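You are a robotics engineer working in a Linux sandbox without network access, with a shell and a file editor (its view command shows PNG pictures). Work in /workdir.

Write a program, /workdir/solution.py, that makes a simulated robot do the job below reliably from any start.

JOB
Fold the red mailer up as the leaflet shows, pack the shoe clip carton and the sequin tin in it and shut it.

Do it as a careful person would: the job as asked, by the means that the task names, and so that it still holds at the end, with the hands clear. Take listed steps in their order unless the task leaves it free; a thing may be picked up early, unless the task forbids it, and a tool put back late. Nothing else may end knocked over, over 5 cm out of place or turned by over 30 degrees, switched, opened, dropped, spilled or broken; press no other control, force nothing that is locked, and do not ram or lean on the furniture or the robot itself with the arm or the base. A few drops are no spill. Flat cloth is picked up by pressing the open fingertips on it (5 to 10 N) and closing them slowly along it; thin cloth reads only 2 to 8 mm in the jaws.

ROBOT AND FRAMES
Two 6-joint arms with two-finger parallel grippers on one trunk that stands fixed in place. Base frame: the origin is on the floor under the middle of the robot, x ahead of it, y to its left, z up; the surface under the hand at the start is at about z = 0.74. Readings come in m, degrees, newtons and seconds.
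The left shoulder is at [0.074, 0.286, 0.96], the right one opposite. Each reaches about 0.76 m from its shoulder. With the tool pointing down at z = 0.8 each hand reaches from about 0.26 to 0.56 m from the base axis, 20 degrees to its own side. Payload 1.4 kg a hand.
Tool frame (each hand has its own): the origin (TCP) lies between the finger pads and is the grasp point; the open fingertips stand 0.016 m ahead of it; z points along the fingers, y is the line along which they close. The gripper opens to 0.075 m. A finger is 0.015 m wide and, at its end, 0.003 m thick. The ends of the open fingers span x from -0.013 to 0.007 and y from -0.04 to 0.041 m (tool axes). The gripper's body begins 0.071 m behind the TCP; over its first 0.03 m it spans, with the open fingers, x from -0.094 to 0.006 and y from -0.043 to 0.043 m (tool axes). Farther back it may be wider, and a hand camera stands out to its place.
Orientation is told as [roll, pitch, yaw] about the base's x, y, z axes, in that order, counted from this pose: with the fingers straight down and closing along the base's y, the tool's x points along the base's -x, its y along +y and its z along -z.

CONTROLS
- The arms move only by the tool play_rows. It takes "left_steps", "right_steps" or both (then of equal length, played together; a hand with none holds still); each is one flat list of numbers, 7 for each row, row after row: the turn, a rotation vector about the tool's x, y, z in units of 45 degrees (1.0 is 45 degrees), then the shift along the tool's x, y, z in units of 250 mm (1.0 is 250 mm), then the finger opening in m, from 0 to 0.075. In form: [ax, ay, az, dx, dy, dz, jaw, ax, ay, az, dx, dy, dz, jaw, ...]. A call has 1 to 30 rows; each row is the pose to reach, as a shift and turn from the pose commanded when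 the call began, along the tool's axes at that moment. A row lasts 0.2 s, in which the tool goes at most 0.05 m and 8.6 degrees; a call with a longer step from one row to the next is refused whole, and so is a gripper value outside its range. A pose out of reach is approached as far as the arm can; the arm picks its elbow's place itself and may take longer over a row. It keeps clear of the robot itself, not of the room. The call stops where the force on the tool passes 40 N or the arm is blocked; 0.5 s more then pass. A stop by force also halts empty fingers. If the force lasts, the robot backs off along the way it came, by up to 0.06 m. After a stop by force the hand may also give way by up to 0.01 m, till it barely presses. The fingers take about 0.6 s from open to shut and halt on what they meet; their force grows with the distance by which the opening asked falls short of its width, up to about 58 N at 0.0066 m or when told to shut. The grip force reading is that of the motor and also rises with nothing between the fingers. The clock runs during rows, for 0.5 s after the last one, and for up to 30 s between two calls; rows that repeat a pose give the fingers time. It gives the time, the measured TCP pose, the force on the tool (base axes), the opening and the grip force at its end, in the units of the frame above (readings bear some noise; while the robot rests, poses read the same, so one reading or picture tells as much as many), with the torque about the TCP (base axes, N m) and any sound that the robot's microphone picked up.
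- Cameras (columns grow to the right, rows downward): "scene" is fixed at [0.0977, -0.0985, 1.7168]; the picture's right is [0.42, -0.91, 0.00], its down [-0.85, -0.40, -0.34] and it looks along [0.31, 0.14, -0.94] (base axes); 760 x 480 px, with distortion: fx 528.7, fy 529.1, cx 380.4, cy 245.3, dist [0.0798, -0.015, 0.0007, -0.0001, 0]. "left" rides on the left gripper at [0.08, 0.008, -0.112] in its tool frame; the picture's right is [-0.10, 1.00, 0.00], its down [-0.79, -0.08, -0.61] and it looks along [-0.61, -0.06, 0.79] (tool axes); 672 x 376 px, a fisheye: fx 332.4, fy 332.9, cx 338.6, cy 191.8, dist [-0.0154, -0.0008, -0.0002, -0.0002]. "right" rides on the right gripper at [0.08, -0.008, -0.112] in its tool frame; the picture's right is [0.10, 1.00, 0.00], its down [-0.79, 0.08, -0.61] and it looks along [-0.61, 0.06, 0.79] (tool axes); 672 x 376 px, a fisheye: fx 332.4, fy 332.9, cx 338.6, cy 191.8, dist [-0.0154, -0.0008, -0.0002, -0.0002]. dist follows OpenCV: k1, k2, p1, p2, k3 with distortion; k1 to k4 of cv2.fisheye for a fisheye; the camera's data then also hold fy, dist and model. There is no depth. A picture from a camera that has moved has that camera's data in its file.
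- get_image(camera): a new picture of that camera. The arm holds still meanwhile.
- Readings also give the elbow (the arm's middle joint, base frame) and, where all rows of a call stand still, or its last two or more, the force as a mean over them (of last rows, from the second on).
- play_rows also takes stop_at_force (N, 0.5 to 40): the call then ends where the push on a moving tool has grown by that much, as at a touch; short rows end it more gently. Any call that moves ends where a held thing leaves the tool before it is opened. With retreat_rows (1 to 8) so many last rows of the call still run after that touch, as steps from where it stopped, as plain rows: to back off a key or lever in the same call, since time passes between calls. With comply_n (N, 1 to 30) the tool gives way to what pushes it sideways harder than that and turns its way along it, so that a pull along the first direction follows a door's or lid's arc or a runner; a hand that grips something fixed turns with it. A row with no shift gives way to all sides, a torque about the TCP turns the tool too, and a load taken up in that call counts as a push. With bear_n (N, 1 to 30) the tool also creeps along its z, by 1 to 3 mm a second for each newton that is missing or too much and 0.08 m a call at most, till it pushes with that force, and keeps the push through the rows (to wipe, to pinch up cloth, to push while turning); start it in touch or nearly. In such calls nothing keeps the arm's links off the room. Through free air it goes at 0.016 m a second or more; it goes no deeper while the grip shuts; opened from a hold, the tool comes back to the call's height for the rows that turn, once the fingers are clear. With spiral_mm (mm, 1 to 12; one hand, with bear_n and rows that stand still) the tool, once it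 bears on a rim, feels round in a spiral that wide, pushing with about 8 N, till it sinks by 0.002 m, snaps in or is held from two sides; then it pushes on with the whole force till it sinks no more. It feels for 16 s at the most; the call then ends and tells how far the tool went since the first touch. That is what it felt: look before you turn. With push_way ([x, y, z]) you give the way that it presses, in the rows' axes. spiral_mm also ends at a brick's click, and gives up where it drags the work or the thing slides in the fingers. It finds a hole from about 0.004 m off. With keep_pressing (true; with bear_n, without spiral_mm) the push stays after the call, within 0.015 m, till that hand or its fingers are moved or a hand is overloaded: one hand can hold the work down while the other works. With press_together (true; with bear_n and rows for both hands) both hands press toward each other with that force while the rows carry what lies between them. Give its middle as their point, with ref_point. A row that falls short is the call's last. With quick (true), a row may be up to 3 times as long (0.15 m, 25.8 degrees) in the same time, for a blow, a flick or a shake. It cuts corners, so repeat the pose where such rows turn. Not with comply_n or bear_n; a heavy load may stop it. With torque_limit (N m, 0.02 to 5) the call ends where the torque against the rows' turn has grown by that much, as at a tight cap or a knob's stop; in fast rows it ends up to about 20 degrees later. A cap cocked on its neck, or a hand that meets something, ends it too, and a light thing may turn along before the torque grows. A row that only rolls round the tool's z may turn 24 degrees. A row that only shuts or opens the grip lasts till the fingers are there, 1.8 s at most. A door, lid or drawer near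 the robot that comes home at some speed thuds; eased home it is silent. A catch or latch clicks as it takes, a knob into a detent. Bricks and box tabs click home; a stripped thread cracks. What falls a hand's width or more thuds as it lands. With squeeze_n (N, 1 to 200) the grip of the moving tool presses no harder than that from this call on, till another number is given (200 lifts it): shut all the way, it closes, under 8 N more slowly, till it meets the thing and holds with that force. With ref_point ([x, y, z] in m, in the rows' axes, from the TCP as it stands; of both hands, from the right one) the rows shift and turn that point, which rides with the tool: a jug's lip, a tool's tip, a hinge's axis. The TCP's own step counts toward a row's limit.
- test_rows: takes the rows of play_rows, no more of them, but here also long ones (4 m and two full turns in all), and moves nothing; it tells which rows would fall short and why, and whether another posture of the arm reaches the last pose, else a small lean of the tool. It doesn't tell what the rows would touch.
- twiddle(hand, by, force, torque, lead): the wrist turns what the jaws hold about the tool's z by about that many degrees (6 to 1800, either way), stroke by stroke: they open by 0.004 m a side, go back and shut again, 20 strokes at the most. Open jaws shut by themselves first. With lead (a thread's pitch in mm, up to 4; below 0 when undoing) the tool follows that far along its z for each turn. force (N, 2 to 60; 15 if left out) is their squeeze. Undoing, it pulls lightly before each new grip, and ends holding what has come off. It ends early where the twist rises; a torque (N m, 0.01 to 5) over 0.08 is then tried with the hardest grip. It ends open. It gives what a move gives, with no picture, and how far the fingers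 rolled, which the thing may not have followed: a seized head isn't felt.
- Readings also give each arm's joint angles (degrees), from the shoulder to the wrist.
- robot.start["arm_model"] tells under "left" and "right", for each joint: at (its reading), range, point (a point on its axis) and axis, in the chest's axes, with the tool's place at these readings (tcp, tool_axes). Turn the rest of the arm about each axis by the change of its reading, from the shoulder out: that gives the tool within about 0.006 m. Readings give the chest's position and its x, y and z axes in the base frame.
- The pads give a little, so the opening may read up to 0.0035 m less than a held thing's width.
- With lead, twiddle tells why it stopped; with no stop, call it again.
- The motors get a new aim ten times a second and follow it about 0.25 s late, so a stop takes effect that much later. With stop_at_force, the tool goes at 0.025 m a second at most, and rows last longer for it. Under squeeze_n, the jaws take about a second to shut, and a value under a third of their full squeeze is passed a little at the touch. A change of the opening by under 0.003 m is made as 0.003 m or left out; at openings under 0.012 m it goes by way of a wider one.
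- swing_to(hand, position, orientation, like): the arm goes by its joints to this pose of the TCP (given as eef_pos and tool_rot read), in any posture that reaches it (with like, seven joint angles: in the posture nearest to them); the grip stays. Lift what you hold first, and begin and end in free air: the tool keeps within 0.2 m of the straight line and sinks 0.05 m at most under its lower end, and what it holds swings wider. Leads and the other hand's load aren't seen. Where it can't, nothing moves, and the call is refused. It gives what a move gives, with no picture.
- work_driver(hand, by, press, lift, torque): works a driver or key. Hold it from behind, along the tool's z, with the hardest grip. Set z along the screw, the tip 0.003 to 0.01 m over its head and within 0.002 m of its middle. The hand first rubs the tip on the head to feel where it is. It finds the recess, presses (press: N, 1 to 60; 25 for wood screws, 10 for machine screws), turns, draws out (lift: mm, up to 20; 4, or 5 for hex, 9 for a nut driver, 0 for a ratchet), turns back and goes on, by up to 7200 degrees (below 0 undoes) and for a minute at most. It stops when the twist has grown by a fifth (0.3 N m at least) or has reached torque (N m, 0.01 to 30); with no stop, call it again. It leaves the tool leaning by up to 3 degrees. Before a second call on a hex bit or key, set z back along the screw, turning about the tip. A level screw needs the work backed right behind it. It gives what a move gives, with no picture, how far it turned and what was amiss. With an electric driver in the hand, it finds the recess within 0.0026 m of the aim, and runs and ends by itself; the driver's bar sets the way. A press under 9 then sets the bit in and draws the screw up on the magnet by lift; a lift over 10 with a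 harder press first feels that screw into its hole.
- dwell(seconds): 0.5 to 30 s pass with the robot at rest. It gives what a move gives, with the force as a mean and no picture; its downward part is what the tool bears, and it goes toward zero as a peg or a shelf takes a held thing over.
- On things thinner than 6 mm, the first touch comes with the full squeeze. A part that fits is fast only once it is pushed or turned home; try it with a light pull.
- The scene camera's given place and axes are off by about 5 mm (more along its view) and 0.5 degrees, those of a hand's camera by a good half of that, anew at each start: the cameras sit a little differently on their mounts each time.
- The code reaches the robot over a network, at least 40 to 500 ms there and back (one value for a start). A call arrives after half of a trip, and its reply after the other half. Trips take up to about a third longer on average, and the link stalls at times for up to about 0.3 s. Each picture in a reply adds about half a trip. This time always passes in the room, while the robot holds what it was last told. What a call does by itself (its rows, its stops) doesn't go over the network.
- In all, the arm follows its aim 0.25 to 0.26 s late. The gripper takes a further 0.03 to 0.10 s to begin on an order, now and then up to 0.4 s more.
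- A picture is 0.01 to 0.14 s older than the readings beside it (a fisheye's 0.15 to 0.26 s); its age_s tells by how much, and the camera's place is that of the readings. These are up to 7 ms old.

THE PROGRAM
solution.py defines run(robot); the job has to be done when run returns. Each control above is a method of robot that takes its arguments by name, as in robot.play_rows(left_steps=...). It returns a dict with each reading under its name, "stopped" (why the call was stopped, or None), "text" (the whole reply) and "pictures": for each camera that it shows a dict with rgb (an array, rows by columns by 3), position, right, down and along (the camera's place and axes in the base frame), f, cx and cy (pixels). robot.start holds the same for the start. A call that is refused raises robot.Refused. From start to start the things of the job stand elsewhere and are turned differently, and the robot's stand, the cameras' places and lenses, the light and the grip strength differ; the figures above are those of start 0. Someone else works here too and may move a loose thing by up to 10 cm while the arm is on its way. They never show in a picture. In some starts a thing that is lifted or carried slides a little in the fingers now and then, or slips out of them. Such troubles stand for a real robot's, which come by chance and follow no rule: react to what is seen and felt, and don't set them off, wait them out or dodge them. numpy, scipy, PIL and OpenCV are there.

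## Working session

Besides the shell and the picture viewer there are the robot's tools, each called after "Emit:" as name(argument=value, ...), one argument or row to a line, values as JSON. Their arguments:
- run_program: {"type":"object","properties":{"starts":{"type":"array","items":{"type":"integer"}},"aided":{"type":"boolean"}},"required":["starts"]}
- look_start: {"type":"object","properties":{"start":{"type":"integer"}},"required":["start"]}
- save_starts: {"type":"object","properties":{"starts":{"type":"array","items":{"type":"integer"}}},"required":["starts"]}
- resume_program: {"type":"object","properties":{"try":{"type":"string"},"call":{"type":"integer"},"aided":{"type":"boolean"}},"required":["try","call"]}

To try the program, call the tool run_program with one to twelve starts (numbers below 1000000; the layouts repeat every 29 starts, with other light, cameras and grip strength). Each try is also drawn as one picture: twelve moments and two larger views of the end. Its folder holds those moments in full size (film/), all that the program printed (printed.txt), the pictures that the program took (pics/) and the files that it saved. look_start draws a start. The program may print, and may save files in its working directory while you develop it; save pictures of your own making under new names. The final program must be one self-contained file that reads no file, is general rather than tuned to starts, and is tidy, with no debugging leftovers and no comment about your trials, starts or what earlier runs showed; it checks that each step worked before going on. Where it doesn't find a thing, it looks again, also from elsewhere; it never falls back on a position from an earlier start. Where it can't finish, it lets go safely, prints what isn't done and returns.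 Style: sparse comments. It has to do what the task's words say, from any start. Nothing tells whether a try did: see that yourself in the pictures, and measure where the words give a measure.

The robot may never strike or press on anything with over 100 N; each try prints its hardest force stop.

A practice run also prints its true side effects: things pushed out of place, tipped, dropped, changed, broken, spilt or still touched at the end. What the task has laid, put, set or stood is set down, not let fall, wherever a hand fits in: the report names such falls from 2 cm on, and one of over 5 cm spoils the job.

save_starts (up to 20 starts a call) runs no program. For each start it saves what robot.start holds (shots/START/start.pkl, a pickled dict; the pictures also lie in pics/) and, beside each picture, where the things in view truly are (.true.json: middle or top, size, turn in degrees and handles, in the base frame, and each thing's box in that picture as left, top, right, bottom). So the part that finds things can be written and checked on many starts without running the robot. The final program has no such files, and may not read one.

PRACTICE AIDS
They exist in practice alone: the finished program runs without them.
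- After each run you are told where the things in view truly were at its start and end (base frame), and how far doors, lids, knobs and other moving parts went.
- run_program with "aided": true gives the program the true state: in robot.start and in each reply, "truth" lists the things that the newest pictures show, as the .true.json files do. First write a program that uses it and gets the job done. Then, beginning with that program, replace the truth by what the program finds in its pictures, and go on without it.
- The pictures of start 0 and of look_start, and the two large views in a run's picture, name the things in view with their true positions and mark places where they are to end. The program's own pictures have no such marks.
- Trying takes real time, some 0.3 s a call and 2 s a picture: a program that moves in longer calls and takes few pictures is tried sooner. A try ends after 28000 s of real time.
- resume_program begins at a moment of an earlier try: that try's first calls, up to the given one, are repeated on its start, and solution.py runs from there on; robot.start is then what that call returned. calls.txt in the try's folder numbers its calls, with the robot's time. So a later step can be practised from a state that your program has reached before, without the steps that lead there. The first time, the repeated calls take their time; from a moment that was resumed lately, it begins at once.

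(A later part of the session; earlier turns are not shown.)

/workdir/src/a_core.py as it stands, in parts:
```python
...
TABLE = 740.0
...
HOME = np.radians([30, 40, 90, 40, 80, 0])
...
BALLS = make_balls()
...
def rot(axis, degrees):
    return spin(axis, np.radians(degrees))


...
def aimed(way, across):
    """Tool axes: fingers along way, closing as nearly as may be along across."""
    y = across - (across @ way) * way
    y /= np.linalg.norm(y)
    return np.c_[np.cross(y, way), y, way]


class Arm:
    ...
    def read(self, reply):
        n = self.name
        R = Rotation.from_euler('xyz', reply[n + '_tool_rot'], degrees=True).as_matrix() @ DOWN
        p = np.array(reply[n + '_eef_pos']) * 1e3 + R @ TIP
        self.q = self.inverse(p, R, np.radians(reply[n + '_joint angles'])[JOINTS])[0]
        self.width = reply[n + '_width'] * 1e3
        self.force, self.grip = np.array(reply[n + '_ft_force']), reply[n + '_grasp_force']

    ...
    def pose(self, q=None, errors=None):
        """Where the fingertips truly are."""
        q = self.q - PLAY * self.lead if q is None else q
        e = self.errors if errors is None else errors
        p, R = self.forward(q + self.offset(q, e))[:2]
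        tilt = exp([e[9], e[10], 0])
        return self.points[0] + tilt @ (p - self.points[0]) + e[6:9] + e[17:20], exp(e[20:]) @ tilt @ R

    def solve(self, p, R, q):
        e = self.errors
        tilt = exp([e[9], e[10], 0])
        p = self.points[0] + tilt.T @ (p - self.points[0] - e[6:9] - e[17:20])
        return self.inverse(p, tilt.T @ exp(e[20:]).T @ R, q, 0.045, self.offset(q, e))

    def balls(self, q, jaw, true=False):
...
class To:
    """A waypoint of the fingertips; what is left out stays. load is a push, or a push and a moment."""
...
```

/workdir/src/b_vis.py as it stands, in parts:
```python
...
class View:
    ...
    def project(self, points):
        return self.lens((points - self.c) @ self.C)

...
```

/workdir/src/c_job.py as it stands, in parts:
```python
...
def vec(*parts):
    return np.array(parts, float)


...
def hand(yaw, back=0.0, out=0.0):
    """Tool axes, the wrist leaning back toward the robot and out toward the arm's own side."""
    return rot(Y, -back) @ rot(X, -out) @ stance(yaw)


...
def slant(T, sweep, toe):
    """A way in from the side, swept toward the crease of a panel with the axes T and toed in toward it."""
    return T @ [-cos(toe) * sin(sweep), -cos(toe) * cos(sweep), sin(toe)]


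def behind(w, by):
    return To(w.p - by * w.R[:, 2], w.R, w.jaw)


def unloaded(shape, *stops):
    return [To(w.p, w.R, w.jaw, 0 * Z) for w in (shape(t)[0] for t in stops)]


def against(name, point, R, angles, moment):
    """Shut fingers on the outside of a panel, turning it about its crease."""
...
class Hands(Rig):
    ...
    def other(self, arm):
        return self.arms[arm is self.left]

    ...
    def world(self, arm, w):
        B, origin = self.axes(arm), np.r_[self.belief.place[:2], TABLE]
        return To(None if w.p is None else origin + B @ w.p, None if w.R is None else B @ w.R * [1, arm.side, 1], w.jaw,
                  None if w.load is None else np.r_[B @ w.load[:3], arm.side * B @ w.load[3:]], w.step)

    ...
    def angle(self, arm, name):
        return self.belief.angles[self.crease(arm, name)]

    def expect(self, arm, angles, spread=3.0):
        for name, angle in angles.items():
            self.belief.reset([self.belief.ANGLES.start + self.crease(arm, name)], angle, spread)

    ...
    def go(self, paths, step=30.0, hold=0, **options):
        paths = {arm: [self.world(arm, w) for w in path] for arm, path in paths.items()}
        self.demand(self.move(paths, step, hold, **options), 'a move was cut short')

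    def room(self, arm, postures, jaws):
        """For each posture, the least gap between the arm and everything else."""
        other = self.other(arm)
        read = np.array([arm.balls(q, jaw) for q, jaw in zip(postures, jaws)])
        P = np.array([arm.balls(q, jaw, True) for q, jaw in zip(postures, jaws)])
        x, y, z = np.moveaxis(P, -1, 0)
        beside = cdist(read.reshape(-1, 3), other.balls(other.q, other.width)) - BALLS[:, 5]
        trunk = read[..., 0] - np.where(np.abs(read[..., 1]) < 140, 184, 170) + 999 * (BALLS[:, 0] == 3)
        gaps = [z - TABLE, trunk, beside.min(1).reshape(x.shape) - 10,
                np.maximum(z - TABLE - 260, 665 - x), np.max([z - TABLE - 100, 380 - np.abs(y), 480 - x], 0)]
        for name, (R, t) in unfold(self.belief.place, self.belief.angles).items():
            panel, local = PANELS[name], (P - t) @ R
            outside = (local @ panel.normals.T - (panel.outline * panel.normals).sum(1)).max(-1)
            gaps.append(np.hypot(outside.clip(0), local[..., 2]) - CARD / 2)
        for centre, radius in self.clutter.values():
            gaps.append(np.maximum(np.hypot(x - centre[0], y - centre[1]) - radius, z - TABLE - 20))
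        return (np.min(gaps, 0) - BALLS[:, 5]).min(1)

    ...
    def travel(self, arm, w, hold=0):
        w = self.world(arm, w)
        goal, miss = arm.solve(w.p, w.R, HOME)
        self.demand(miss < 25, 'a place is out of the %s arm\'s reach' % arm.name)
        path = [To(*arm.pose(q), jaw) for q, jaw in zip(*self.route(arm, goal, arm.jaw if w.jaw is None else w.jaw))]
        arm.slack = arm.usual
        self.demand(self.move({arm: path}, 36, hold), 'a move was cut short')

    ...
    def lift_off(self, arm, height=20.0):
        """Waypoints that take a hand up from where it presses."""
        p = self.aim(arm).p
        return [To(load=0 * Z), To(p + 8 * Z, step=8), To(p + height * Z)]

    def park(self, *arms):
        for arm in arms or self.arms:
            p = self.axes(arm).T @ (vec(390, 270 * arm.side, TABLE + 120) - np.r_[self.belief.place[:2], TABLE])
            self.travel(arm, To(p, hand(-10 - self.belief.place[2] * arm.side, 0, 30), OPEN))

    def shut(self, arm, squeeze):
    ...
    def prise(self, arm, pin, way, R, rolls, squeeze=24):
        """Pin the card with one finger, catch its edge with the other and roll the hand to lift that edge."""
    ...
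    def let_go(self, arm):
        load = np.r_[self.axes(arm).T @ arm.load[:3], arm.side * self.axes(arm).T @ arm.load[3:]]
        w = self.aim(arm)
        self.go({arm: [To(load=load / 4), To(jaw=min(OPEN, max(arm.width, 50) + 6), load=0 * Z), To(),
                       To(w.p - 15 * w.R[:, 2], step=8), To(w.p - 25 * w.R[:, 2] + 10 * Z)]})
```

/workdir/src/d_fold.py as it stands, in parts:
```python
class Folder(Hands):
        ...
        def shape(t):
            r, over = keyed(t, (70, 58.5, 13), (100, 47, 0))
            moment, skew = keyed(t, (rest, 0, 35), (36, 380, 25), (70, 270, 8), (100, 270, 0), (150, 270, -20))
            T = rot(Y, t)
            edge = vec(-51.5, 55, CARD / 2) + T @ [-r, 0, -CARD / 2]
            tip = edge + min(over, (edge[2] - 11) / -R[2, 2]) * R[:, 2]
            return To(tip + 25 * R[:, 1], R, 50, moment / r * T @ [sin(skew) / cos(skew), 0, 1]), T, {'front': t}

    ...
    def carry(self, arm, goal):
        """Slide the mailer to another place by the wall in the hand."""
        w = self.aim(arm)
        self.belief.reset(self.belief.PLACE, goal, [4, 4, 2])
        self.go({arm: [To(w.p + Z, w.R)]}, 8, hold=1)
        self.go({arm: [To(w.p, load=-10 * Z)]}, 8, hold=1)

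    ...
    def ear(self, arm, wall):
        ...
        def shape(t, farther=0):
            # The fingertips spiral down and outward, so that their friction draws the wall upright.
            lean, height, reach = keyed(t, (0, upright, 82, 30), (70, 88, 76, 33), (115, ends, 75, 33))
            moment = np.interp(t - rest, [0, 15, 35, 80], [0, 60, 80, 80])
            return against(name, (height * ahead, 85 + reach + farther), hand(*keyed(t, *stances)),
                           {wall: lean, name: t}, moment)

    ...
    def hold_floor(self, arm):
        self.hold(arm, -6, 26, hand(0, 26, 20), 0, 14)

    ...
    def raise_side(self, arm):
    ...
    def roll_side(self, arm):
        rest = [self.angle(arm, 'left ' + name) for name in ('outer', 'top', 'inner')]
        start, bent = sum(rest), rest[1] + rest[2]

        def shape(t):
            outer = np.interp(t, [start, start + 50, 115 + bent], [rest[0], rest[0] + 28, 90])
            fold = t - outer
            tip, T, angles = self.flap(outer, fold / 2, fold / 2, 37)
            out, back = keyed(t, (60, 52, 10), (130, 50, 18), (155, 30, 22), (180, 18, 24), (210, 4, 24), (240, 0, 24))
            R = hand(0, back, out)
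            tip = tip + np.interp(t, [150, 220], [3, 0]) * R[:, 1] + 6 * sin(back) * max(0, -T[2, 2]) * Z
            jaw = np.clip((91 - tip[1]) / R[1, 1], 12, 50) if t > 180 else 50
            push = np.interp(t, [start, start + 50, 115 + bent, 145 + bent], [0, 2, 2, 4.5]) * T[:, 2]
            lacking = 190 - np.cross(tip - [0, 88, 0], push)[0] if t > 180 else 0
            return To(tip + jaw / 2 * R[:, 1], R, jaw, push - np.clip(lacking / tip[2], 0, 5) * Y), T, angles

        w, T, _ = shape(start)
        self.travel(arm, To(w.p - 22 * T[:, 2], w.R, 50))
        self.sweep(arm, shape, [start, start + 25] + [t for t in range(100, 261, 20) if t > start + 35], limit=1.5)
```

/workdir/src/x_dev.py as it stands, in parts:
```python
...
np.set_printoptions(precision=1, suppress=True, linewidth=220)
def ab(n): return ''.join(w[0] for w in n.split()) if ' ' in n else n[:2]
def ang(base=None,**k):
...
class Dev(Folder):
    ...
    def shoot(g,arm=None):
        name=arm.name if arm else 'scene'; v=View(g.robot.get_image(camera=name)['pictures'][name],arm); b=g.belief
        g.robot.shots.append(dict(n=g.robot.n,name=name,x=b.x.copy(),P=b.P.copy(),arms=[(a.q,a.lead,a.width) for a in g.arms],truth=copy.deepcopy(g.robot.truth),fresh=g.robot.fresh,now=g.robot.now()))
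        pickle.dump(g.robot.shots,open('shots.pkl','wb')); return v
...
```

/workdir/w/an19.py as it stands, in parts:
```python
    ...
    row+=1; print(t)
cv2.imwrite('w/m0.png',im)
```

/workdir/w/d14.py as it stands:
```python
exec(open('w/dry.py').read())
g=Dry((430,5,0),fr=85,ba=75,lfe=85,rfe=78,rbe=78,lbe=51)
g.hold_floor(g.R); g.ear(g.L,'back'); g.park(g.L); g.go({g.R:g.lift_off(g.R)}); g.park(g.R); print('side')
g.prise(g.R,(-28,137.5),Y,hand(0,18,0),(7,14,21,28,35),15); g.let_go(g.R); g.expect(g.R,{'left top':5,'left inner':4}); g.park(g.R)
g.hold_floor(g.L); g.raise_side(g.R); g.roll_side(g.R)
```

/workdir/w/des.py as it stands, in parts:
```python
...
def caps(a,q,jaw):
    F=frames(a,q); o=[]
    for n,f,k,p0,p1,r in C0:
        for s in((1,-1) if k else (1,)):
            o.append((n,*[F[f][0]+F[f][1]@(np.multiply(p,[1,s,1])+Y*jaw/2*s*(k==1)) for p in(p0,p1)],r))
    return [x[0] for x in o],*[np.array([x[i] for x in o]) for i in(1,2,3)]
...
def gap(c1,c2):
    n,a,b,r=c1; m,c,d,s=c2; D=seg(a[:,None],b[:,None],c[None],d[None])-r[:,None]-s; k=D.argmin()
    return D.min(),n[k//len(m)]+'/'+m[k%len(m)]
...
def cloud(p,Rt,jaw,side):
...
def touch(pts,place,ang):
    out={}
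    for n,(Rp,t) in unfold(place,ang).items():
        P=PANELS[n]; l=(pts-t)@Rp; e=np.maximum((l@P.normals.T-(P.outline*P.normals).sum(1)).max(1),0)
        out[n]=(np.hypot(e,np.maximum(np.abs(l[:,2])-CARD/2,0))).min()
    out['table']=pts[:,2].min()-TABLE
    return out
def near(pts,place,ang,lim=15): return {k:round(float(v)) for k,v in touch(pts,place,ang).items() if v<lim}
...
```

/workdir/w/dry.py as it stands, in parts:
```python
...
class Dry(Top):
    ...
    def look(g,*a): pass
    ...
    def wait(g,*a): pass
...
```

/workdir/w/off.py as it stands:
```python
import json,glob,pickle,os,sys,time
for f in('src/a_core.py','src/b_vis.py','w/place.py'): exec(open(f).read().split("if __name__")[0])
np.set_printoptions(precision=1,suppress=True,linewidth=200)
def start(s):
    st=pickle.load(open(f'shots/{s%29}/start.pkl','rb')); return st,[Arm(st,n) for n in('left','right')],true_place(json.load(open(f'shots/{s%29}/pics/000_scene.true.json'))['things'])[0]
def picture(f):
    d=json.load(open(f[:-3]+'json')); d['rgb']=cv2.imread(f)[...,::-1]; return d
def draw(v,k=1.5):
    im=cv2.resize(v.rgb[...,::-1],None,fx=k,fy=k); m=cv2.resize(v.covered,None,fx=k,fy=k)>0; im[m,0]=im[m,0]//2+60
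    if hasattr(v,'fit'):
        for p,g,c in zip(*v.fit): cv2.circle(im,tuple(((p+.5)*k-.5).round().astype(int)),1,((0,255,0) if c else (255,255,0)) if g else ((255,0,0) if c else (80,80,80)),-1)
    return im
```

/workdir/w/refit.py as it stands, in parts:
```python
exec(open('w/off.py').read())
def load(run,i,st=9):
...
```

```bash
cd /workdir; sed -i 's/self.hold(arm, -6, 26, hand(0, 26, 20), 0, 14)/self.hold(arm, -10, 34, hand(0, 22, 8), 0, 14)/' src/d_fold.py; sed -i 's/380 - np.abs(y), 480 - x/400 - np.abs(y), 520 - x/' src/c_job.py; python w/d14.py | grep -v "tip-"; cat > w/top.py <<'E'
exec(open('w/off.py').read())
xs,ys=np.meshgrid(np.arange(850,100,-4.),np.arange(750,-750,-4.),indexing='ij'); P=np.stack([xs,ys,0*xs+TABLE],-1); ims=[]
for s in map(int,sys.argv[1:]):
    st,arms,pl=start(s); v=View(st['pictures']['scene']); v.c,v.C=v.given; uv=v.project(P).astype(np.float32)
    im=cv2.remap(np.ascontiguousarray(v.rgb[...,::-1]),uv[...,0],uv[...,1],1)
    for x in(300,500,650): im[int((850-x)/4),::3]=255
    for y in(-400,0,400): im[::3,int((750-y)/4)]=255
    cv2.putText(im,str(s),(5,20),0,.6,(0,255,255),2); ims.append(im)
while len(ims)%4: ims.append(ims[0]*0)
cv2.imwrite('w/m0.png',np.vstack([np.hstack(ims[i:i+4]) for i in range(0,len(ims),4)]))
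E
python w/top.py 0 1 2 3 4 5 6 7 8 9 10 11 12 13 14 15 16 17 18 19 20 21 22 23 24 25 26 27
```

```text
hold_floor:132 r rfe6@[-10 34 3]
<module>:3 r rfe6@[-10 34 3]
side
prise:205 r fr3 rfe0
hold_floor:132 l lfe6@[-10 34 3]
  route raise_side:150 r n13 t0.0 room 62..-20..-20
  sweep200 r gap21l4/l4
  sweep220 r gap-3l4/l4 rfe5 ro4 rt4
  sweep240 r gap-11l4/l4 rfe0 ro1 rt3
  sweep260 r gap-7l4/l4 rfe0 ro1 rt3 ri4
```

View /workdir/w/m0.png

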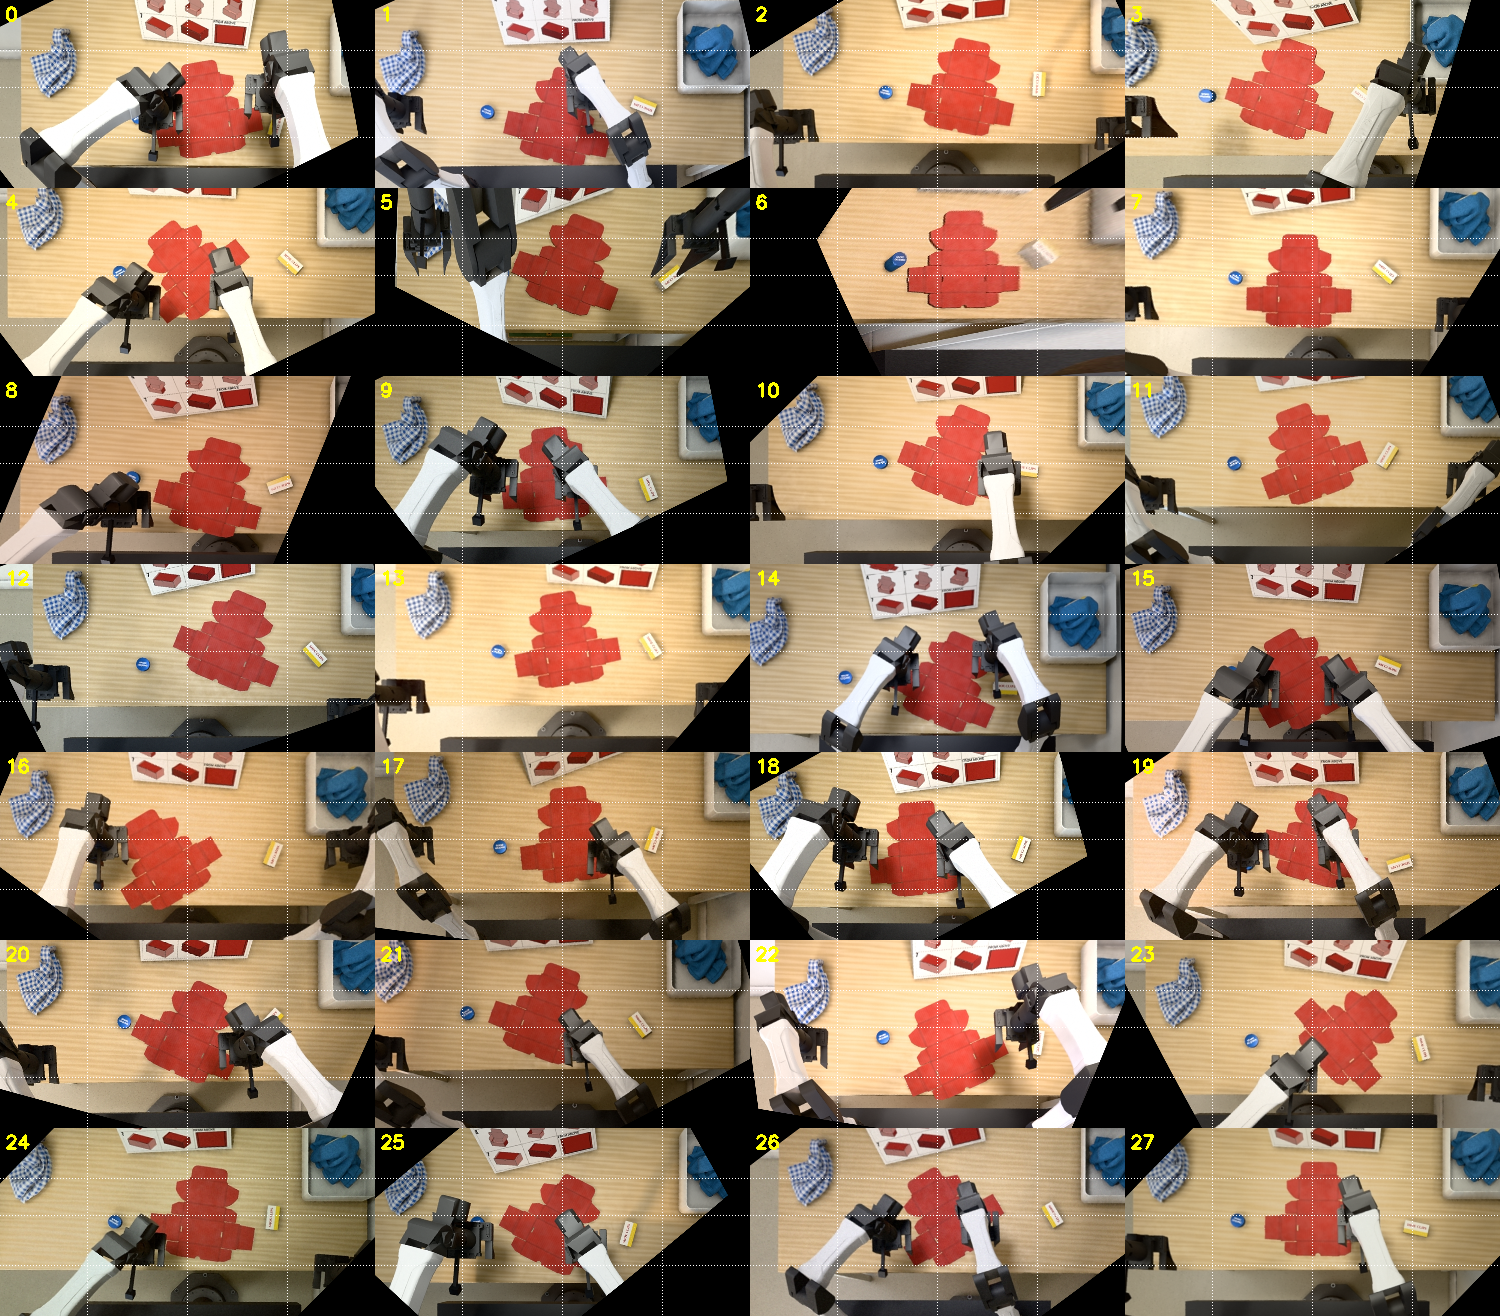

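```bash
cd /workdir; sed -i 's/400 - np.abs(y), 520 - x/400 + y, 490 - x/' src/c_job.py; cat > w/d17.py <<'E'
exec(open('w/dry.py').read())
g=Dry((425,10,0),fr=85,ba=84,lfe=90,rfe=90,rbe=90,lbe=90,lo=90,lt=90,li=90,ro=35,rt=10,ri=10)
C=[]
class D(Dry):
    def sweep(g,arm,shape,stops,*a,**k):
        for t in(160,180,200,220,240,265):
            w=g.world(arm,shape(t)[0]); C.append(caps(arm,arm.solve(w.p,w.R,HOME)[0],w.jaw))
g.__class__=D; g.roll_side(g.R); a=g.L; o=[]
for u in(-25,-10,5,20):
 for v in(20,35,50):
  for H in [(y,b,x) for y in(-130,-110,-90,-60,-30,0,30) for b in(-10,0,10,20,30) for x in(0,10,20,30)]:
    W=g.world(a,To(vec(u,v,3),hand(*H))); q,m=a.solve(W.p,W.R,HOME)
    if m>1: continue
    gp=min(gap(caps(a,q,0),c)[0] for c in C)
    if gp<12: continue
    c=cloud(W.p,W.R,0,1); B=a.balls(q,0,True); T_=touch(c[c[:,2]>TABLE+12],g.belief.place,g.belief.angles); [T_.pop(k) for k in('base','table')]
    T_['links']=min(touch(B[k][None],g.belief.place,g.belief.angles)[n]-BALLS[k,5] for k in np.nonzero(BALLS[:,5]>15)[0][:12:2] for n in('lid',)) if min(T_.values())>3 else 0
    T_['gap']=(gp-10)*.7; n=min(T_,key=T_.get); o.append((round(T_[n]),u,v,H,n,round(gp)))
o.sort(reverse=True); [print(x) for x in o[:12]]
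E
time python w/d17.py
```

```text
(0, 20, 50, (30, 30, 30), 'lid', 85)
(0, 20, 50, (30, 30, 20), 'lid', 69)
(0, 20, 50, (30, 30, 10), 'lid', 39)
(0, 20, 50, (30, 20, 30), 'back', 88)
(0, 20, 50, (30, 20, 20), 'back', 72)
(0, 20, 50, (30, 20, 10), 'back', 52)
(0, 20, 50, (30, 20, 0), 'lid', 19)
(0, 20, 50, (30, 10, 30), 'back', 90)
(0, 20, 50, (30, 10, 20), 'back', 67)
(0, 20, 50, (30, 10, 10), 'back', 42)
(0, 20, 50, (30, 10, 0), 'back', 20)
(0, 20, 50, (30, 0, 30), 'back', 89)
real	0m8.743s
user	0m8.893s
sys	0m0.045s
```

```bash
cd /workdir; sed -i "s/if ' ' in n else n\[:2\]/if ' ' in n else n[:2].replace('li','lid')/" src/x_dev.py; time python w/d17.py
```

```text
(2, 5, 35, (-90, 0, 30), 'gap', 13)
(2, -10, 35, (-90, 0, 30), 'gap', 12)
(0, 20, 50, (30, 30, 30), 'left front ear', 85)
(0, 20, 50, (30, 30, 20), 'lid', 69)
(0, 20, 50, (30, 30, 10), 'lid', 39)
(0, 20, 50, (30, 20, 30), 'back', 88)
(0, 20, 50, (30, 20, 20), 'back', 72)
(0, 20, 50, (30, 20, 10), 'back', 52)
(0, 20, 50, (30, 20, 0), 'lid', 19)
(0, 20, 50, (30, 10, 30), 'back', 90)
(0, 20, 50, (30, 10, 20), 'back', 67)
(0, 20, 50, (30, 10, 10), 'back', 42)
real	0m8.822s
user	0m8.958s
sys	0m0.060s
```

```bash
cd /workdir; python - <<'E'
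s=open('w/d17.py').read()
s=s[:s.index('for u in(')]+'''
for u,v,H in (-10,34,(0,22,8)),(-6,20,(0,22,20)),(-6,10,(0,22,28)),(0,30,(-90,5,30)),(0,20,(-60,15,30)),(-5,20,(-30,20,25)),(-5,30,(20,20,15)):
    W=g.world(a,To(vec(u,v,3),hand(*H))); q,m=a.solve(W.p,W.R,HOME); c=cloud(W.p,W.R,0,1)
    print(u,v,H,['%d'%gap(caps(a,q,0),c)[0] for c in C],gap(caps(a,q,0),C[-2])[1],near(c[c[:,2]>TABLE+12],g.belief.place,g.belief.angles,12))
'''
open('w/d18.py','w').write(s)
E
python w/d18.py
```

```text
-10 34 (0, 22, 8) ['35', '30', '20', '-3', '-11', '-5'] l4/l4 {'base': 10, 'lid': 10, 'left front ear': 6, 'left outer': 4, 'left top': 2, 'left inner': 6, 'left wing': 9}
-6 20 (0, 22, 20) ['42', '37', '32', '25', '17', '23'] l4/l4 {'base': 9, 'lid': 1, 'left front ear': 0, 'left outer': 0, 'left top': 0, 'left inner': 3, 'left wing': 0}
-6 10 (0, 22, 28) ['45', '41', '36', '34', '32', '36'] rackA/rackA {'base': 9, 'lid': 0, 'left front ear': 0, 'left back ear': 10, 'left outer': 0, 'left top': 0, 'left inner': 0, 'left wing': 0}
0 30 (-90, 5, 30) ['31', '24', '17', '7', '6', '15'] rackA/rackA {'base': 9, 'front': 7, 'left front ear': 11, 'left top': 7, 'left inner': 7}
0 20 (-60, 15, 30) ['23', '17', '11', '-3', '-7', '1'] rackA/rackA {'front': 4, 'lid': 5, 'left back ear': 10, 'left outer': 6, 'left top': 1, 'left inner': 1}
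-5 20 (-30, 20, 25) ['26', '17', '10', '8', '2', '7'] rackA/rackA {'base': 9, 'front': 11, 'lid': 0, 'left front ear': 10, 'left outer': 0, 'left top': 1, 'left inner': 2}
-5 30 (20, 20, 15) ['46', '42', '38', '37', '29', '35'] l4/l4 {'base': 9, 'front': 8, 'lid': 0, 'left front ear': 0, 'left back ear': 4, 'left outer': 0, 'left top': 0, 'left inner': 0, 'left wing': 4}
```

```bash
cd /workdir; python - <<'E'
s=open('src/d_fold.py').read()
s=s.replace("        self.sweep(arm, shape, [start, start + 25] + [t for t in range(100, 261, 20) if t > start + 35], limit=1.5)\n",
'''        self.sweep(arm, shape, [start, start + 25] + [t for t in range(105, 186, 20) if t > start + 35], limit=1.5)
        self.let_up(self.other(arm))
        self.sweep(arm, shape, [185, 200, 220, 240, 260], limit=1)
''')
s=s.replace("-10, 34, hand(0, 22, 8)","-10, 32, hand(0, 22, 8)")
open('src/d_fold.py','w').write(s)
s=open('src/c_job.py').read()
s=s.replace("    def park(","    def let_up(self, arm):\n        self.go({arm: self.lift_off(arm, 30)})\n        self.park(arm)\n\n    def park(")
open('src/c_job.py','w').write(s)
E
cat > w/d14.py <<'E'
exec(open('w/dry.py').read())
g=Dry((430,5,0),fr=85,ba=75,lfe=85,rfe=78,rbe=78,lbe=51)
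g.hold_floor(g.R); g.ear(g.L,'back'); g.park(g.L); g.let_up(g.R); print('side')
g.prise(g.R,(-28,137.5),Y,hand(0,18,0),(7,14,21,28,35),15); g.let_go(g.R); g.expect(g.R,{'left top':5,'left inner':4}); g.park(g.R)
g.hold_floor(g.L); g.raise_side(g.R); g.roll_side(g.R)
E
python w/d14.py | grep -v tip-
cat > w/e38.py <<'E'
def run(robot):
    g=Dev(robot); L,R=g.arms
    g.hold_floor(R); g.ear(L,'back'); g.park(L); g.let_up(R); g.look(L,R); g.quiet=False
    g.prise(R,(-28,137.5),Y,hand(0,18,0),(7,14,21,28,35),15); g.wait(3); g.let_go(R); g.quiet=True; g.park(R); g.look(R)
    g.hold_floor(L); g.look(R); g.quiet=False; g.raise_side(R); g.look(R); g.roll_side(R); print(g.shut(R,30)); g.look(None); g.go({R:[To(jaw=30),To(),To()]}); g.look(None)
E
./mk w/e38.py 057 159
```

```text
hold_floor:132 r rfe6@[-10 32 3]
let_up:163 r rfe6@[-10 32 3]
side
prise:209 r fr3 rfe0
hold_floor:132 l lfe6@[-10 32 3]
  route raise_side:150 r n13 t0.0 room 58..-20..-20
let_up:163 l lfe6@[-10 32 3]
  sweep220 r rfe5 ro4 rt4
  sweep240 r rfe0 ro1 rt3
  sweep260 r rfe0 ro1 rt3 ri4
```

Emit:
resume_program(
  try="runs/057_start9",
  call=159,
  aided=true,
)

```text
start 9: the program ran to its end; ended at 499 s after 65 calls; force stops 0; side effects: mailer right side is still touched; mailer right inner is still touched; picture: runs/058_start9/film.png
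truly, at the start (base frame, m): red mailer middle [0.381, 0.036, 0.741], turned -85.0 degrees; shoe clip carton middle [0.395, -0.337, 0.748], turned -159.0 degrees; red mailer inside top [0.385, 0.037, 0.743], turned -85.0 degrees; sequin tin middle [0.462, 0.338, 0.748], turned -87.0 degrees; red mailer right front ear middle [0.311, -0.078, 0.741], turned to -0.0 degrees (shut 90.0, open 0.0); red mailer right outer wall middle [0.391, -0.081, 0.741], turned to -0.0 degrees (shut 90.0, open 0.0); red mailer right wall top middle [0.394, -0.114, 0.741], turned to -0.0 degrees (shut 90.0, open 0.0); red mailer front wall middle [0.301, 0.029, 0.741], turned to 0.0 degrees (shut 90.0, open 0.0); red mailer right inner wall middle [0.397, -0.146, 0.741], turned to -0.0 degrees (shut 90.0, open 0.0); red mailer right back ear middle [0.47, -0.064, 0.741], turned to 0.0 degrees (shut 90.0, open 0.0); red mailer left front ear middle [0.293, 0.137, 0.741], turned to -0.0 degrees (shut 90.0, open 0.0); red mailer left outer wall middle [0.371, 0.154, 0.741], turned to -0.0 degrees (shut 90.0, open 0.0); red mailer left wall top middle [0.368, 0.187, 0.741], turned to -0.0 degrees (shut 90.0, open 0.0); red mailer left inner wall middle [0.365, 0.219, 0.741], turned to -0.0 degrees (shut 90.0, open 0.0); red mailer back wall middle [0.462, 0.043, 0.741], turned to -0.0 degrees (shut 90.0, open 0.0); red mailer left back ear middle [0.451, 0.15, 0.741], turned to 0.0 degrees (shut 90.0, open 0.0)
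truly, at the end (base frame, m): red mailer middle [0.43, 0.024, 0.741], turned -91.0 degrees; shoe clip carton middle [0.395, -0.337, 0.748], turned -159.0 degrees; red mailer inside top [0.434, 0.024, 0.743], turned -91.0 degrees; sequin tin middle [0.462, 0.338, 0.748], turned -87.0 degrees; red mailer right front ear middle [0.394, -0.061, 0.773], turned to 89.1 degrees (shut 90.0, open 0.0); red mailer right inner wall middle [0.429, -0.046, 0.781], turned to 102.4 degrees (shut 90.0, open 0.0); red mailer right outer wall middle [0.429, -0.065, 0.771], turned to 88.5 degrees (shut 90.0, open 0.0); red mailer right wall top middle [0.429, -0.063, 0.803], turned to 47.6 degrees (shut 90.0, open 0.0); red mailer right back ear middle [0.471, -0.062, 0.776], turned to 88.8 degrees (shut 90.0, open 0.0); red mailer front wall middle [0.373, 0.025, 0.77], turned to 79.1 degrees (shut 90.0, open 0.0); red mailer back wall middle [0.493, 0.023, 0.769], turned to 66.4 degrees (shut 90.0, open 0.0); red mailer right lid wing middle [0.523, -0.075, 0.842], turned to 1.0 degrees (shut 90.0, open 0.0); red mailer lid middle [0.525, 0.023, 0.841], turned to 0.3 degrees (shut 90.0, open 0.0); red mailer left inner wall middle [0.432, 0.207, 0.742], turned to -0.0 degrees (shut 90.0, open 0.0); red mailer left front ear middle [0.396, 0.11, 0.773], turned to 88.6 degrees (shut 90.0, open 0.0); red mailer left wall top middle [0.432, 0.175, 0.742], turned to 0.1 degrees (shut 90.0, open 0.0)
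truly, parts that move: red mailer right front ear turns from 90 (shut) to 0 (open) degrees: -0 at the start, -11.3 to 138.8 on the way, 89.1 at the end; red mailer right outer wall turns from 90 (shut) to 0 (open) degrees: -0 at the start, -0.3 to 93.3 on the way, 88.5 at the end; red mailer right wall top turns from 90 (shut) to 0 (open) degrees: -0 at the start, -0.2 to 61.5 on the way, 47.6 at the end; red mailer front wall turns from 90 (shut) to 0 (open) degrees: 0 at the start, 0 to 88.2 on the way, 79.1 at the end; red mailer right inner wall turns from 90 (shut) to 0 (open) degrees: -0 at the start, -0.4 to 116.1 on the way, 102.4 at the end; red mailer right back ear turns from 90 (shut) to 0 (open) degrees: 0 at the start, -1.1 to 137.9 on the way, 88.8 at the end; red mailer left front ear turns from 90 (shut) to 0 (open) degrees: -0 at the start, -11.3 to 156.8 on the way, 88.6 at the end; red mailer left outer wall turns from 90 (shut) to 0 (open) degrees: -0 at the start, -0 to 0.3 on the way, 0.1 at the end
ba65 lbe116 
#166 sweep l[39 59 30]e[1 3 0] | lbe133 
#168 ear l[13 135 40]e[3 1 1] | lbe75 
#173 look [207 217][217 238] off[ 1.2 -7.1  0.1] |  
#174 travel r[-28 175 49]e[0 0 -1] |  
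#175 prise r[-28 175 33]e[-1 0 0] |  
#176 look [210 219] off[ 3.3 -6.2 -0.1] |  
#177 prise r[-28 175 10]e[-1 -1 0] |  
#178 settle r[-28 175 10]e[-1 0 -1] |  
#179 settle r[-28 175 10]e[0 2 -1] |  
#180 settle r[-28 175 10]e[0 1 1] |  
#181 prise r[-28 175 3]e[-5 2 -3] |  
#182 prise r[-28 173 3]e[-2 3 -2] w72.2 |  
#183 prise r[-28 173 9]e[-2 3 -1] w71.0 | rt6 ri6 
#184 prise r[-28 172 13]e[-2 4 -1] w65.1 | rt9 ri10 
#185 prise r[-28 171 16]e[-3 6 -2] w59.2 | rt7 ri18 
#186 prise r[-28 170 18]e[-3 4 -1] w58.6 | ri26 
#187 prise r[-28 168 21]e[-3 3 -1] w58.3 | rfe104 ri34 
#188 wait | rt2 ri39 
#189 let_go r[-36 154 51]e[2 -1 1] | rfe78 rt0 ri17 box[429 21 -2 0] 
#191 look [205 224] off[ 0.7 -8.   0.2] |  
#194 look [160 180] off[ 1.  -7.4  0.1] |  
#195 travel r[-17 213 48]e[0 -1 -1] |  
#196 raise_side r[-18 213 31]e[4 -1 3] |  
#197 settle r[-18 213 31]e[-1 -1 -3] |  
#198 settle r[-18 213 31]e[-2 -1 -1] |  
#199 settle r[-18 213 31]e[-1 -1 1] |  
#200 raise_side r[-18 183 27]e[-2 0 0] |  
#201 sweep r[-18 171 66]e[1 1 0] | ro14 rt6 ri25 
#202 sweep r[-18 142 98]e[-2 -3 1] | ro36 rt9 ri31 
#203 sweep r[-18 102 117]e[-1 0 0] | fr82 rfe82 ro59 
#204 sweep r[-18 66 120]e[-1 0 -1] | rfe87 rbe84 ro80 ri29 
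#205 raise_side r[-18 196 90]e[1 0 -2] | rfe78 rbe78 ro37 rt1 ri19 
#206 look [147 160] off[ 3.7 -7.1  0.3] |  
#207 travel r[-14 197 39]e[0 0 -2] |  
#208 sweep r[-13 152 69]e[0 -2 1] | fr80 rfe80 ro57 
#209 sweep r[-12 124 77]e[-2 -2 0] | rfe85 rbe81 ro72 rt4 ri22 
#210 sweep r[-12 94 78]e[-1 1 -2] | rfe89 rbe88 ro88 ri24 
#211 sweep r[-12 78 74]e[0 1 -1] | rfe101 rbe95 ro92 rt13 ri36 
#212 sweep r[-13 73 68]e[0 0 0] | rfe107 rbe98 rt24 ri43 
#213 sweep r[-15 69 60]e[0 -2 -3] | rfe99 rbe95 rt42 ri54 
#214 let_up l[-13 31 33]e[7 -2 2] |  
#215 travel l[-50 255 120]e[-1 0 -1] | rfe96 
#216 sweep r[-17 70 52]e[-1 -2 -6] | rfe90 rbe92 ro90 rt53 ri64 
#217 sweep r[-18 72 42]e[-1 -4 0] | rt58 ri72 box[429 24 -2 0] 
#218 sweep r[-18 76 32]e[-1 -8 4] | rbe89 ro88 rt62 ri87 box[429 28 -2 0] 
#219 sweep r[-18 82 25]e[0 -11 9] | rt58 ri103 box[430 30 -2 0] 
#220 shut r[-18 82 25]e[1 -10 8] w13.0 | ro90 rt54 ri116 
#221 wait |  
12.7
#222 look [229 270] off[ 2.9 -7.9  0.7] |  
#223 run r[-19 91 25]e[3 -10 4] | rt48 ri102 box[430 24 -1 0] 
#224 look [238 301] off[ 3.4 -7.7  0.8] |
```

```bash
cd /workdir; cat w/mont.py; ls runs/058_start9/pics runs/058_start9/film | tr '\n' ' '
```

```text
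import sys,cv2,glob,numpy as np
# mont.py run idx...  : crops of film frames
run=glob.glob('runs/%s_*'%sys.argv[1])[0]; fs=sorted(glob.glob(run+'/film/*'))
ims=[cv2.imread(fs[int(i)]) for i in sys.argv[2:]]; print([f.split('/')[-1] for f in fs],ims[0].shape)
h=min(i.shape[0] for i in ims); ims=[cv2.resize(i,(i.shape[1]*h//i.shape[0],h)) for i in ims]
if len(ims)%2 and len(ims)>1: ims.append(ims[0]*0)
im=np.vstack([np.hstack(ims[i:i+2]) for i in range(0,len(ims),2)]); cv2.imwrite('w/m0.png',im)
runs/058_start9/film: 00_213s.png 01_241s.png 02_254s.png 03_288s.png 04_321s.png 05_356s.png 06_357s.png 07_397s.png 08_441s.png 09_495s.png 10_497s.png 11_499s.png  runs/058_start9/pics: 205_scene.json 205_scene.png 219_left.json 219_left.png 221_right.json 221_right.png 224_right.json 224_right.png 240_right.json 240_right.png 244_right.json 244_right.png 256_right.json 256_right.png 274_scene.json 274_scene.png 276_scene.json 276_scene.png 
```

View /workdir/runs/058_start9/film.png

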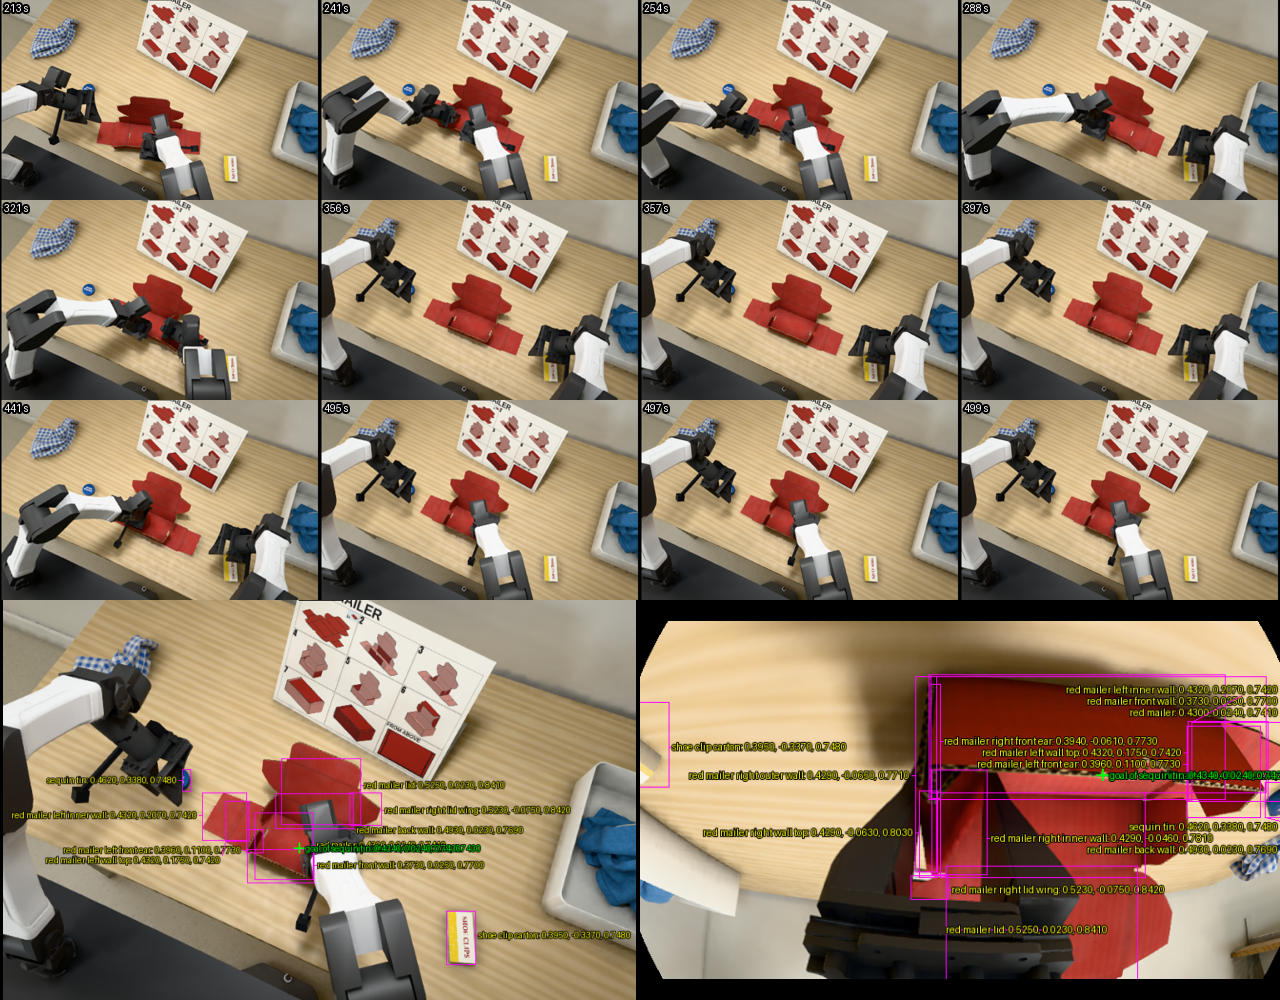

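```bash
cd /workdir; cat >> src/d_fold.py <<'E'

    def prop(self, arm, wall):
        """Push the front or the back wall upright from outside, and stay there."""
        rest, ahead = self.angle(arm, wall), 1 if wall == 'back' else -1
        R = hand(0, -14, 58) if wall == 'back' else hand(-90, 14, 40)

        def shape(t):
            return against(wall, (97 * ahead, 60), R, {wall: t}, 5 * max(t - rest, 0))

        w, T, _ = shape(rest)
        w = To(w.p - 8 * T[:, 2], R, 0)
        self.travel(arm, behind(w, 40))
        self.go({arm: [w]}, 12)
        self.sweep(arm, shape, [rest, 88, 93], limit=1)
        return unloaded(shape, 85)[0], w, behind(w, 40)
E
cat > w/d14.py <<'E'
exec(open('w/dry.py').read())
g=Dry((430,20,0),fr=80,ba=66,lfe=85,rfe=78,rbe=78,lbe=75,ro=35,rt=10,ri=10)
g.roll_side(g.R)
for w in 'back','front': g.go({g.L:g.prop(g.L,w)})
E
python w/d14.py | grep -v tip-
cat > w/e38.py <<'E'
def run(robot):
    g=Dev(robot); L,R=g.arms; g.quiet=False
    g.go({R:[To(load=-3*Z)]}); print(g.shut(R,8))
    for w in 'back','front':
        away=g.prop(L,w); print(g.shut(R,40)); g.go({L:away},14); print(g.shut(R,9))
    g.park(L); g.go({R:[To(jaw=40),To(),To()]}); g.look(None)
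E
./mk w/e38.py 058 224
```

```text
  sweep220 r rfe5 ro4 rt4
  sweep240 r rfe0 ro1 rt3
  sweep260 r rfe0 ro1 rt3 ri4
  route prop:191 l n22 t0.1 room 98..-28..-28
prop:192 l ext22@[90 83 49] lw0@[90 83 49] ba8@[86 60 36] lid7@[86 60 36]
  sweep88 l ba3 lid5 lbe3 lw4
  sweep93 l ba3 lid7 lbe4 lw5
<module>:4 l ext19@[91 94 56]
  route prop:191 l n37 t0.1 room -26..-26..15
  sweep88 l fr5 lfe7
  sweep93 l fr5 lfe7
```

```bash
cd /workdir; python - <<'E'
s=open('src/d_fold.py').read()
s=s.replace('''        R = hand(0, -14, 58) if wall == 'back' else hand(-90, 14, 40)

        def shape(t):
            return against(wall, (97 * ahead, 60), R, {wall: t}, 5 * max(t - rest, 0))
''','''
        def shape(t):
            T = rot(Y, -t)
            way = slant(T, 25, np.interp(t, [65, 90], [6, 12]))
            R = aimed(way, np.cross(way, T[:, 2])) if wall == 'back' else hand(-90, 14, 40)
            return against(wall, (99 * ahead, 62), R, {wall: t}, 5 * max(t - rest, 0))
''').replace("        w = To(w.p - 8 * T[:, 2], R, 0)\n        self.travel(arm, behind(w, 40))\n        self.go({arm: [w]}, 12)","        w = To(w.p - 7 * T[:, 2], w.R, 0)\n        self.travel(arm, behind(w, 40))\n        self.go({arm: [w]}, 12)")
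open('src/d_fold.py','w').write(s)
E
python w/d14.py | grep -v tip-; ./mk w/e38.py 058 224
```

```text
  sweep220 r rfe5 ro4 rt4
  sweep240 r rfe0 ro1 rt3
  sweep260 r rfe0 ro1 rt3 ri4
  route prop:193 l n34 t0.5 room 105..-32..-32
prop:194 l MISS-13@[84 62 39] J3(4)@[89 85 47] ext1@[86 74 43] table-13@[84 62 39]
  sweep88 l ext23 ba5 lbe6 lw5
  sweep93 l ext38 ba6 lbe7 lw6
<module>:4 l ext0@[91 86 48] J3(4)@[84 62 39] MISS-17@[95 98 53] table-13@[84 62 39]
  route prop:193 l n48 t0.2 room -30..-30..17
prop:194 l lfe7@[-74 62 46]
  sweep88 l fr7
  sweep93 l fr7
```

```bash
cd /workdir; python - <<'E'
s=open('src/d_fold.py').read()
a=s.index("            T = rot(Y, -t)\n            way = slant(T, 25, np.interp(t, [65, 90]"); b=s.index("        w, T, _ = shape(rest)\n        w = To(w.p - 7")
s=s[:a]+'''            if wall == 'front':
                return against(wall, (-99, 62), hand(-90, 14, 40), {wall: t}, 5 * max(t - rest, 0))
            bend = (t - rest) / 4
            w, T, angles = against('left wing', (150, 98), hand(-90, t - 104, 52), {wall: t, 'lid': bend, 'left wing': bend}, bend * 4)
            return w, T, angles

'''+s[b:]
open('src/d_fold.py','w').write(s)
E
python w/d14.py | grep -v tip-; ./mk w/e38.py 058 224
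```

```text
  sweep220 r rfe5 ro4 rt4
  sweep240 r rfe0 ro1 rt3
  sweep260 r rfe0 ro1 rt3 ri4
  route prop:194 l n28 t0.1 room 101..-34..-34
prop:195 l MISS-18@[104 98 86] J3(4)@[110 118 97] ext3@[104 98 86] lw7@[104 98 86]
  sweep88 l lw2
  sweep93 l lw3
<module>:4 l J3(4)@[82 98 93] ext3@[109 109 92] MISS-54@[104 98 86]
  route prop:194 l n43 t0.1 room -33..-33..17
prop:195 l lfe7@[-74 62 46]
  sweep88 l fr7
  sweep93 l fr7
```

```bash
cd /workdir; python - <<'E'
s=open('src/d_fold.py').read()
a=s.index("            if wall == 'front':\n                return against(wall, (-99"); b=s.index("        w, T, _ = shape(rest)\n        w = To(w.p - 7")
s=s[:a]+'''            R = hand(-90, 14, 40) if wall == 'front' else hand(0, t - 102, 62)
            return against(wall, (102 * ahead, 70), R, {wall: t}, 5 * max(t - rest, 0))

'''+s[b:]
s=s.replace("self.go({arm: [To(w.p + Z, w.R)]}, 8, hold=1)\n        self.go({arm: [To(w.p, load=-10 * Z)]}, 8, hold=1)","self.go({arm: [To(w.p + Z, w.R, load=0 * Z)]}, 8, hold=1)\n        self.go({arm: [To(w.p, load=-3 * Z)]}, 8, hold=1)")
open('src/d_fold.py','w').write(s)
E
sed -i 's/430,20,0/400,20,0/' w/d14.py; python w/d14.py | grep -v tip-
cat > w/e38.py <<'E'
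def run(robot):
    g=Dev(robot); L,R=g.arms; g.quiet=False
    R.aim=R.pose(); g.go({R:[To(load=0*Z)]}); print(g.shut(R,9)); g.carry(R,(400,20,0)); g.look(L)
    for w in 'back','front':
        away=g.prop(L,w); print(g.shut(R,40)); g.go({L:away},14); print(g.shut(R,9))
    g.park(L); g.go({R:[To(jaw=40),To(),To()]}); g.look(None)
E
./mk w/e38.py 058 224
```

```text
  sweep220 r rfe5 ro4 rt4
  sweep240 r rfe0 ro1 rt3
  sweep260 r rfe0 ro1 rt3 ri4
  route prop:191 l n29 t0.5 room 105..-14..-14
prop:192 l J4(4)@[92 93 51] ext6@[92 93 51] table-16@[86 70 41]
  sweep88 l lw4
  sweep93 l lw4
<module>:4 l ext4@[89 82 47] table-16@[86 70 41] J3(4)@[89 82 47] MISS-5@[97 105 57]
  route prop:191 l n50 t1.5 room -11..-11..-2
prop:192 l body-2@[-80 87 68]
<module>:4 l body-6@[-81 96 78]
```

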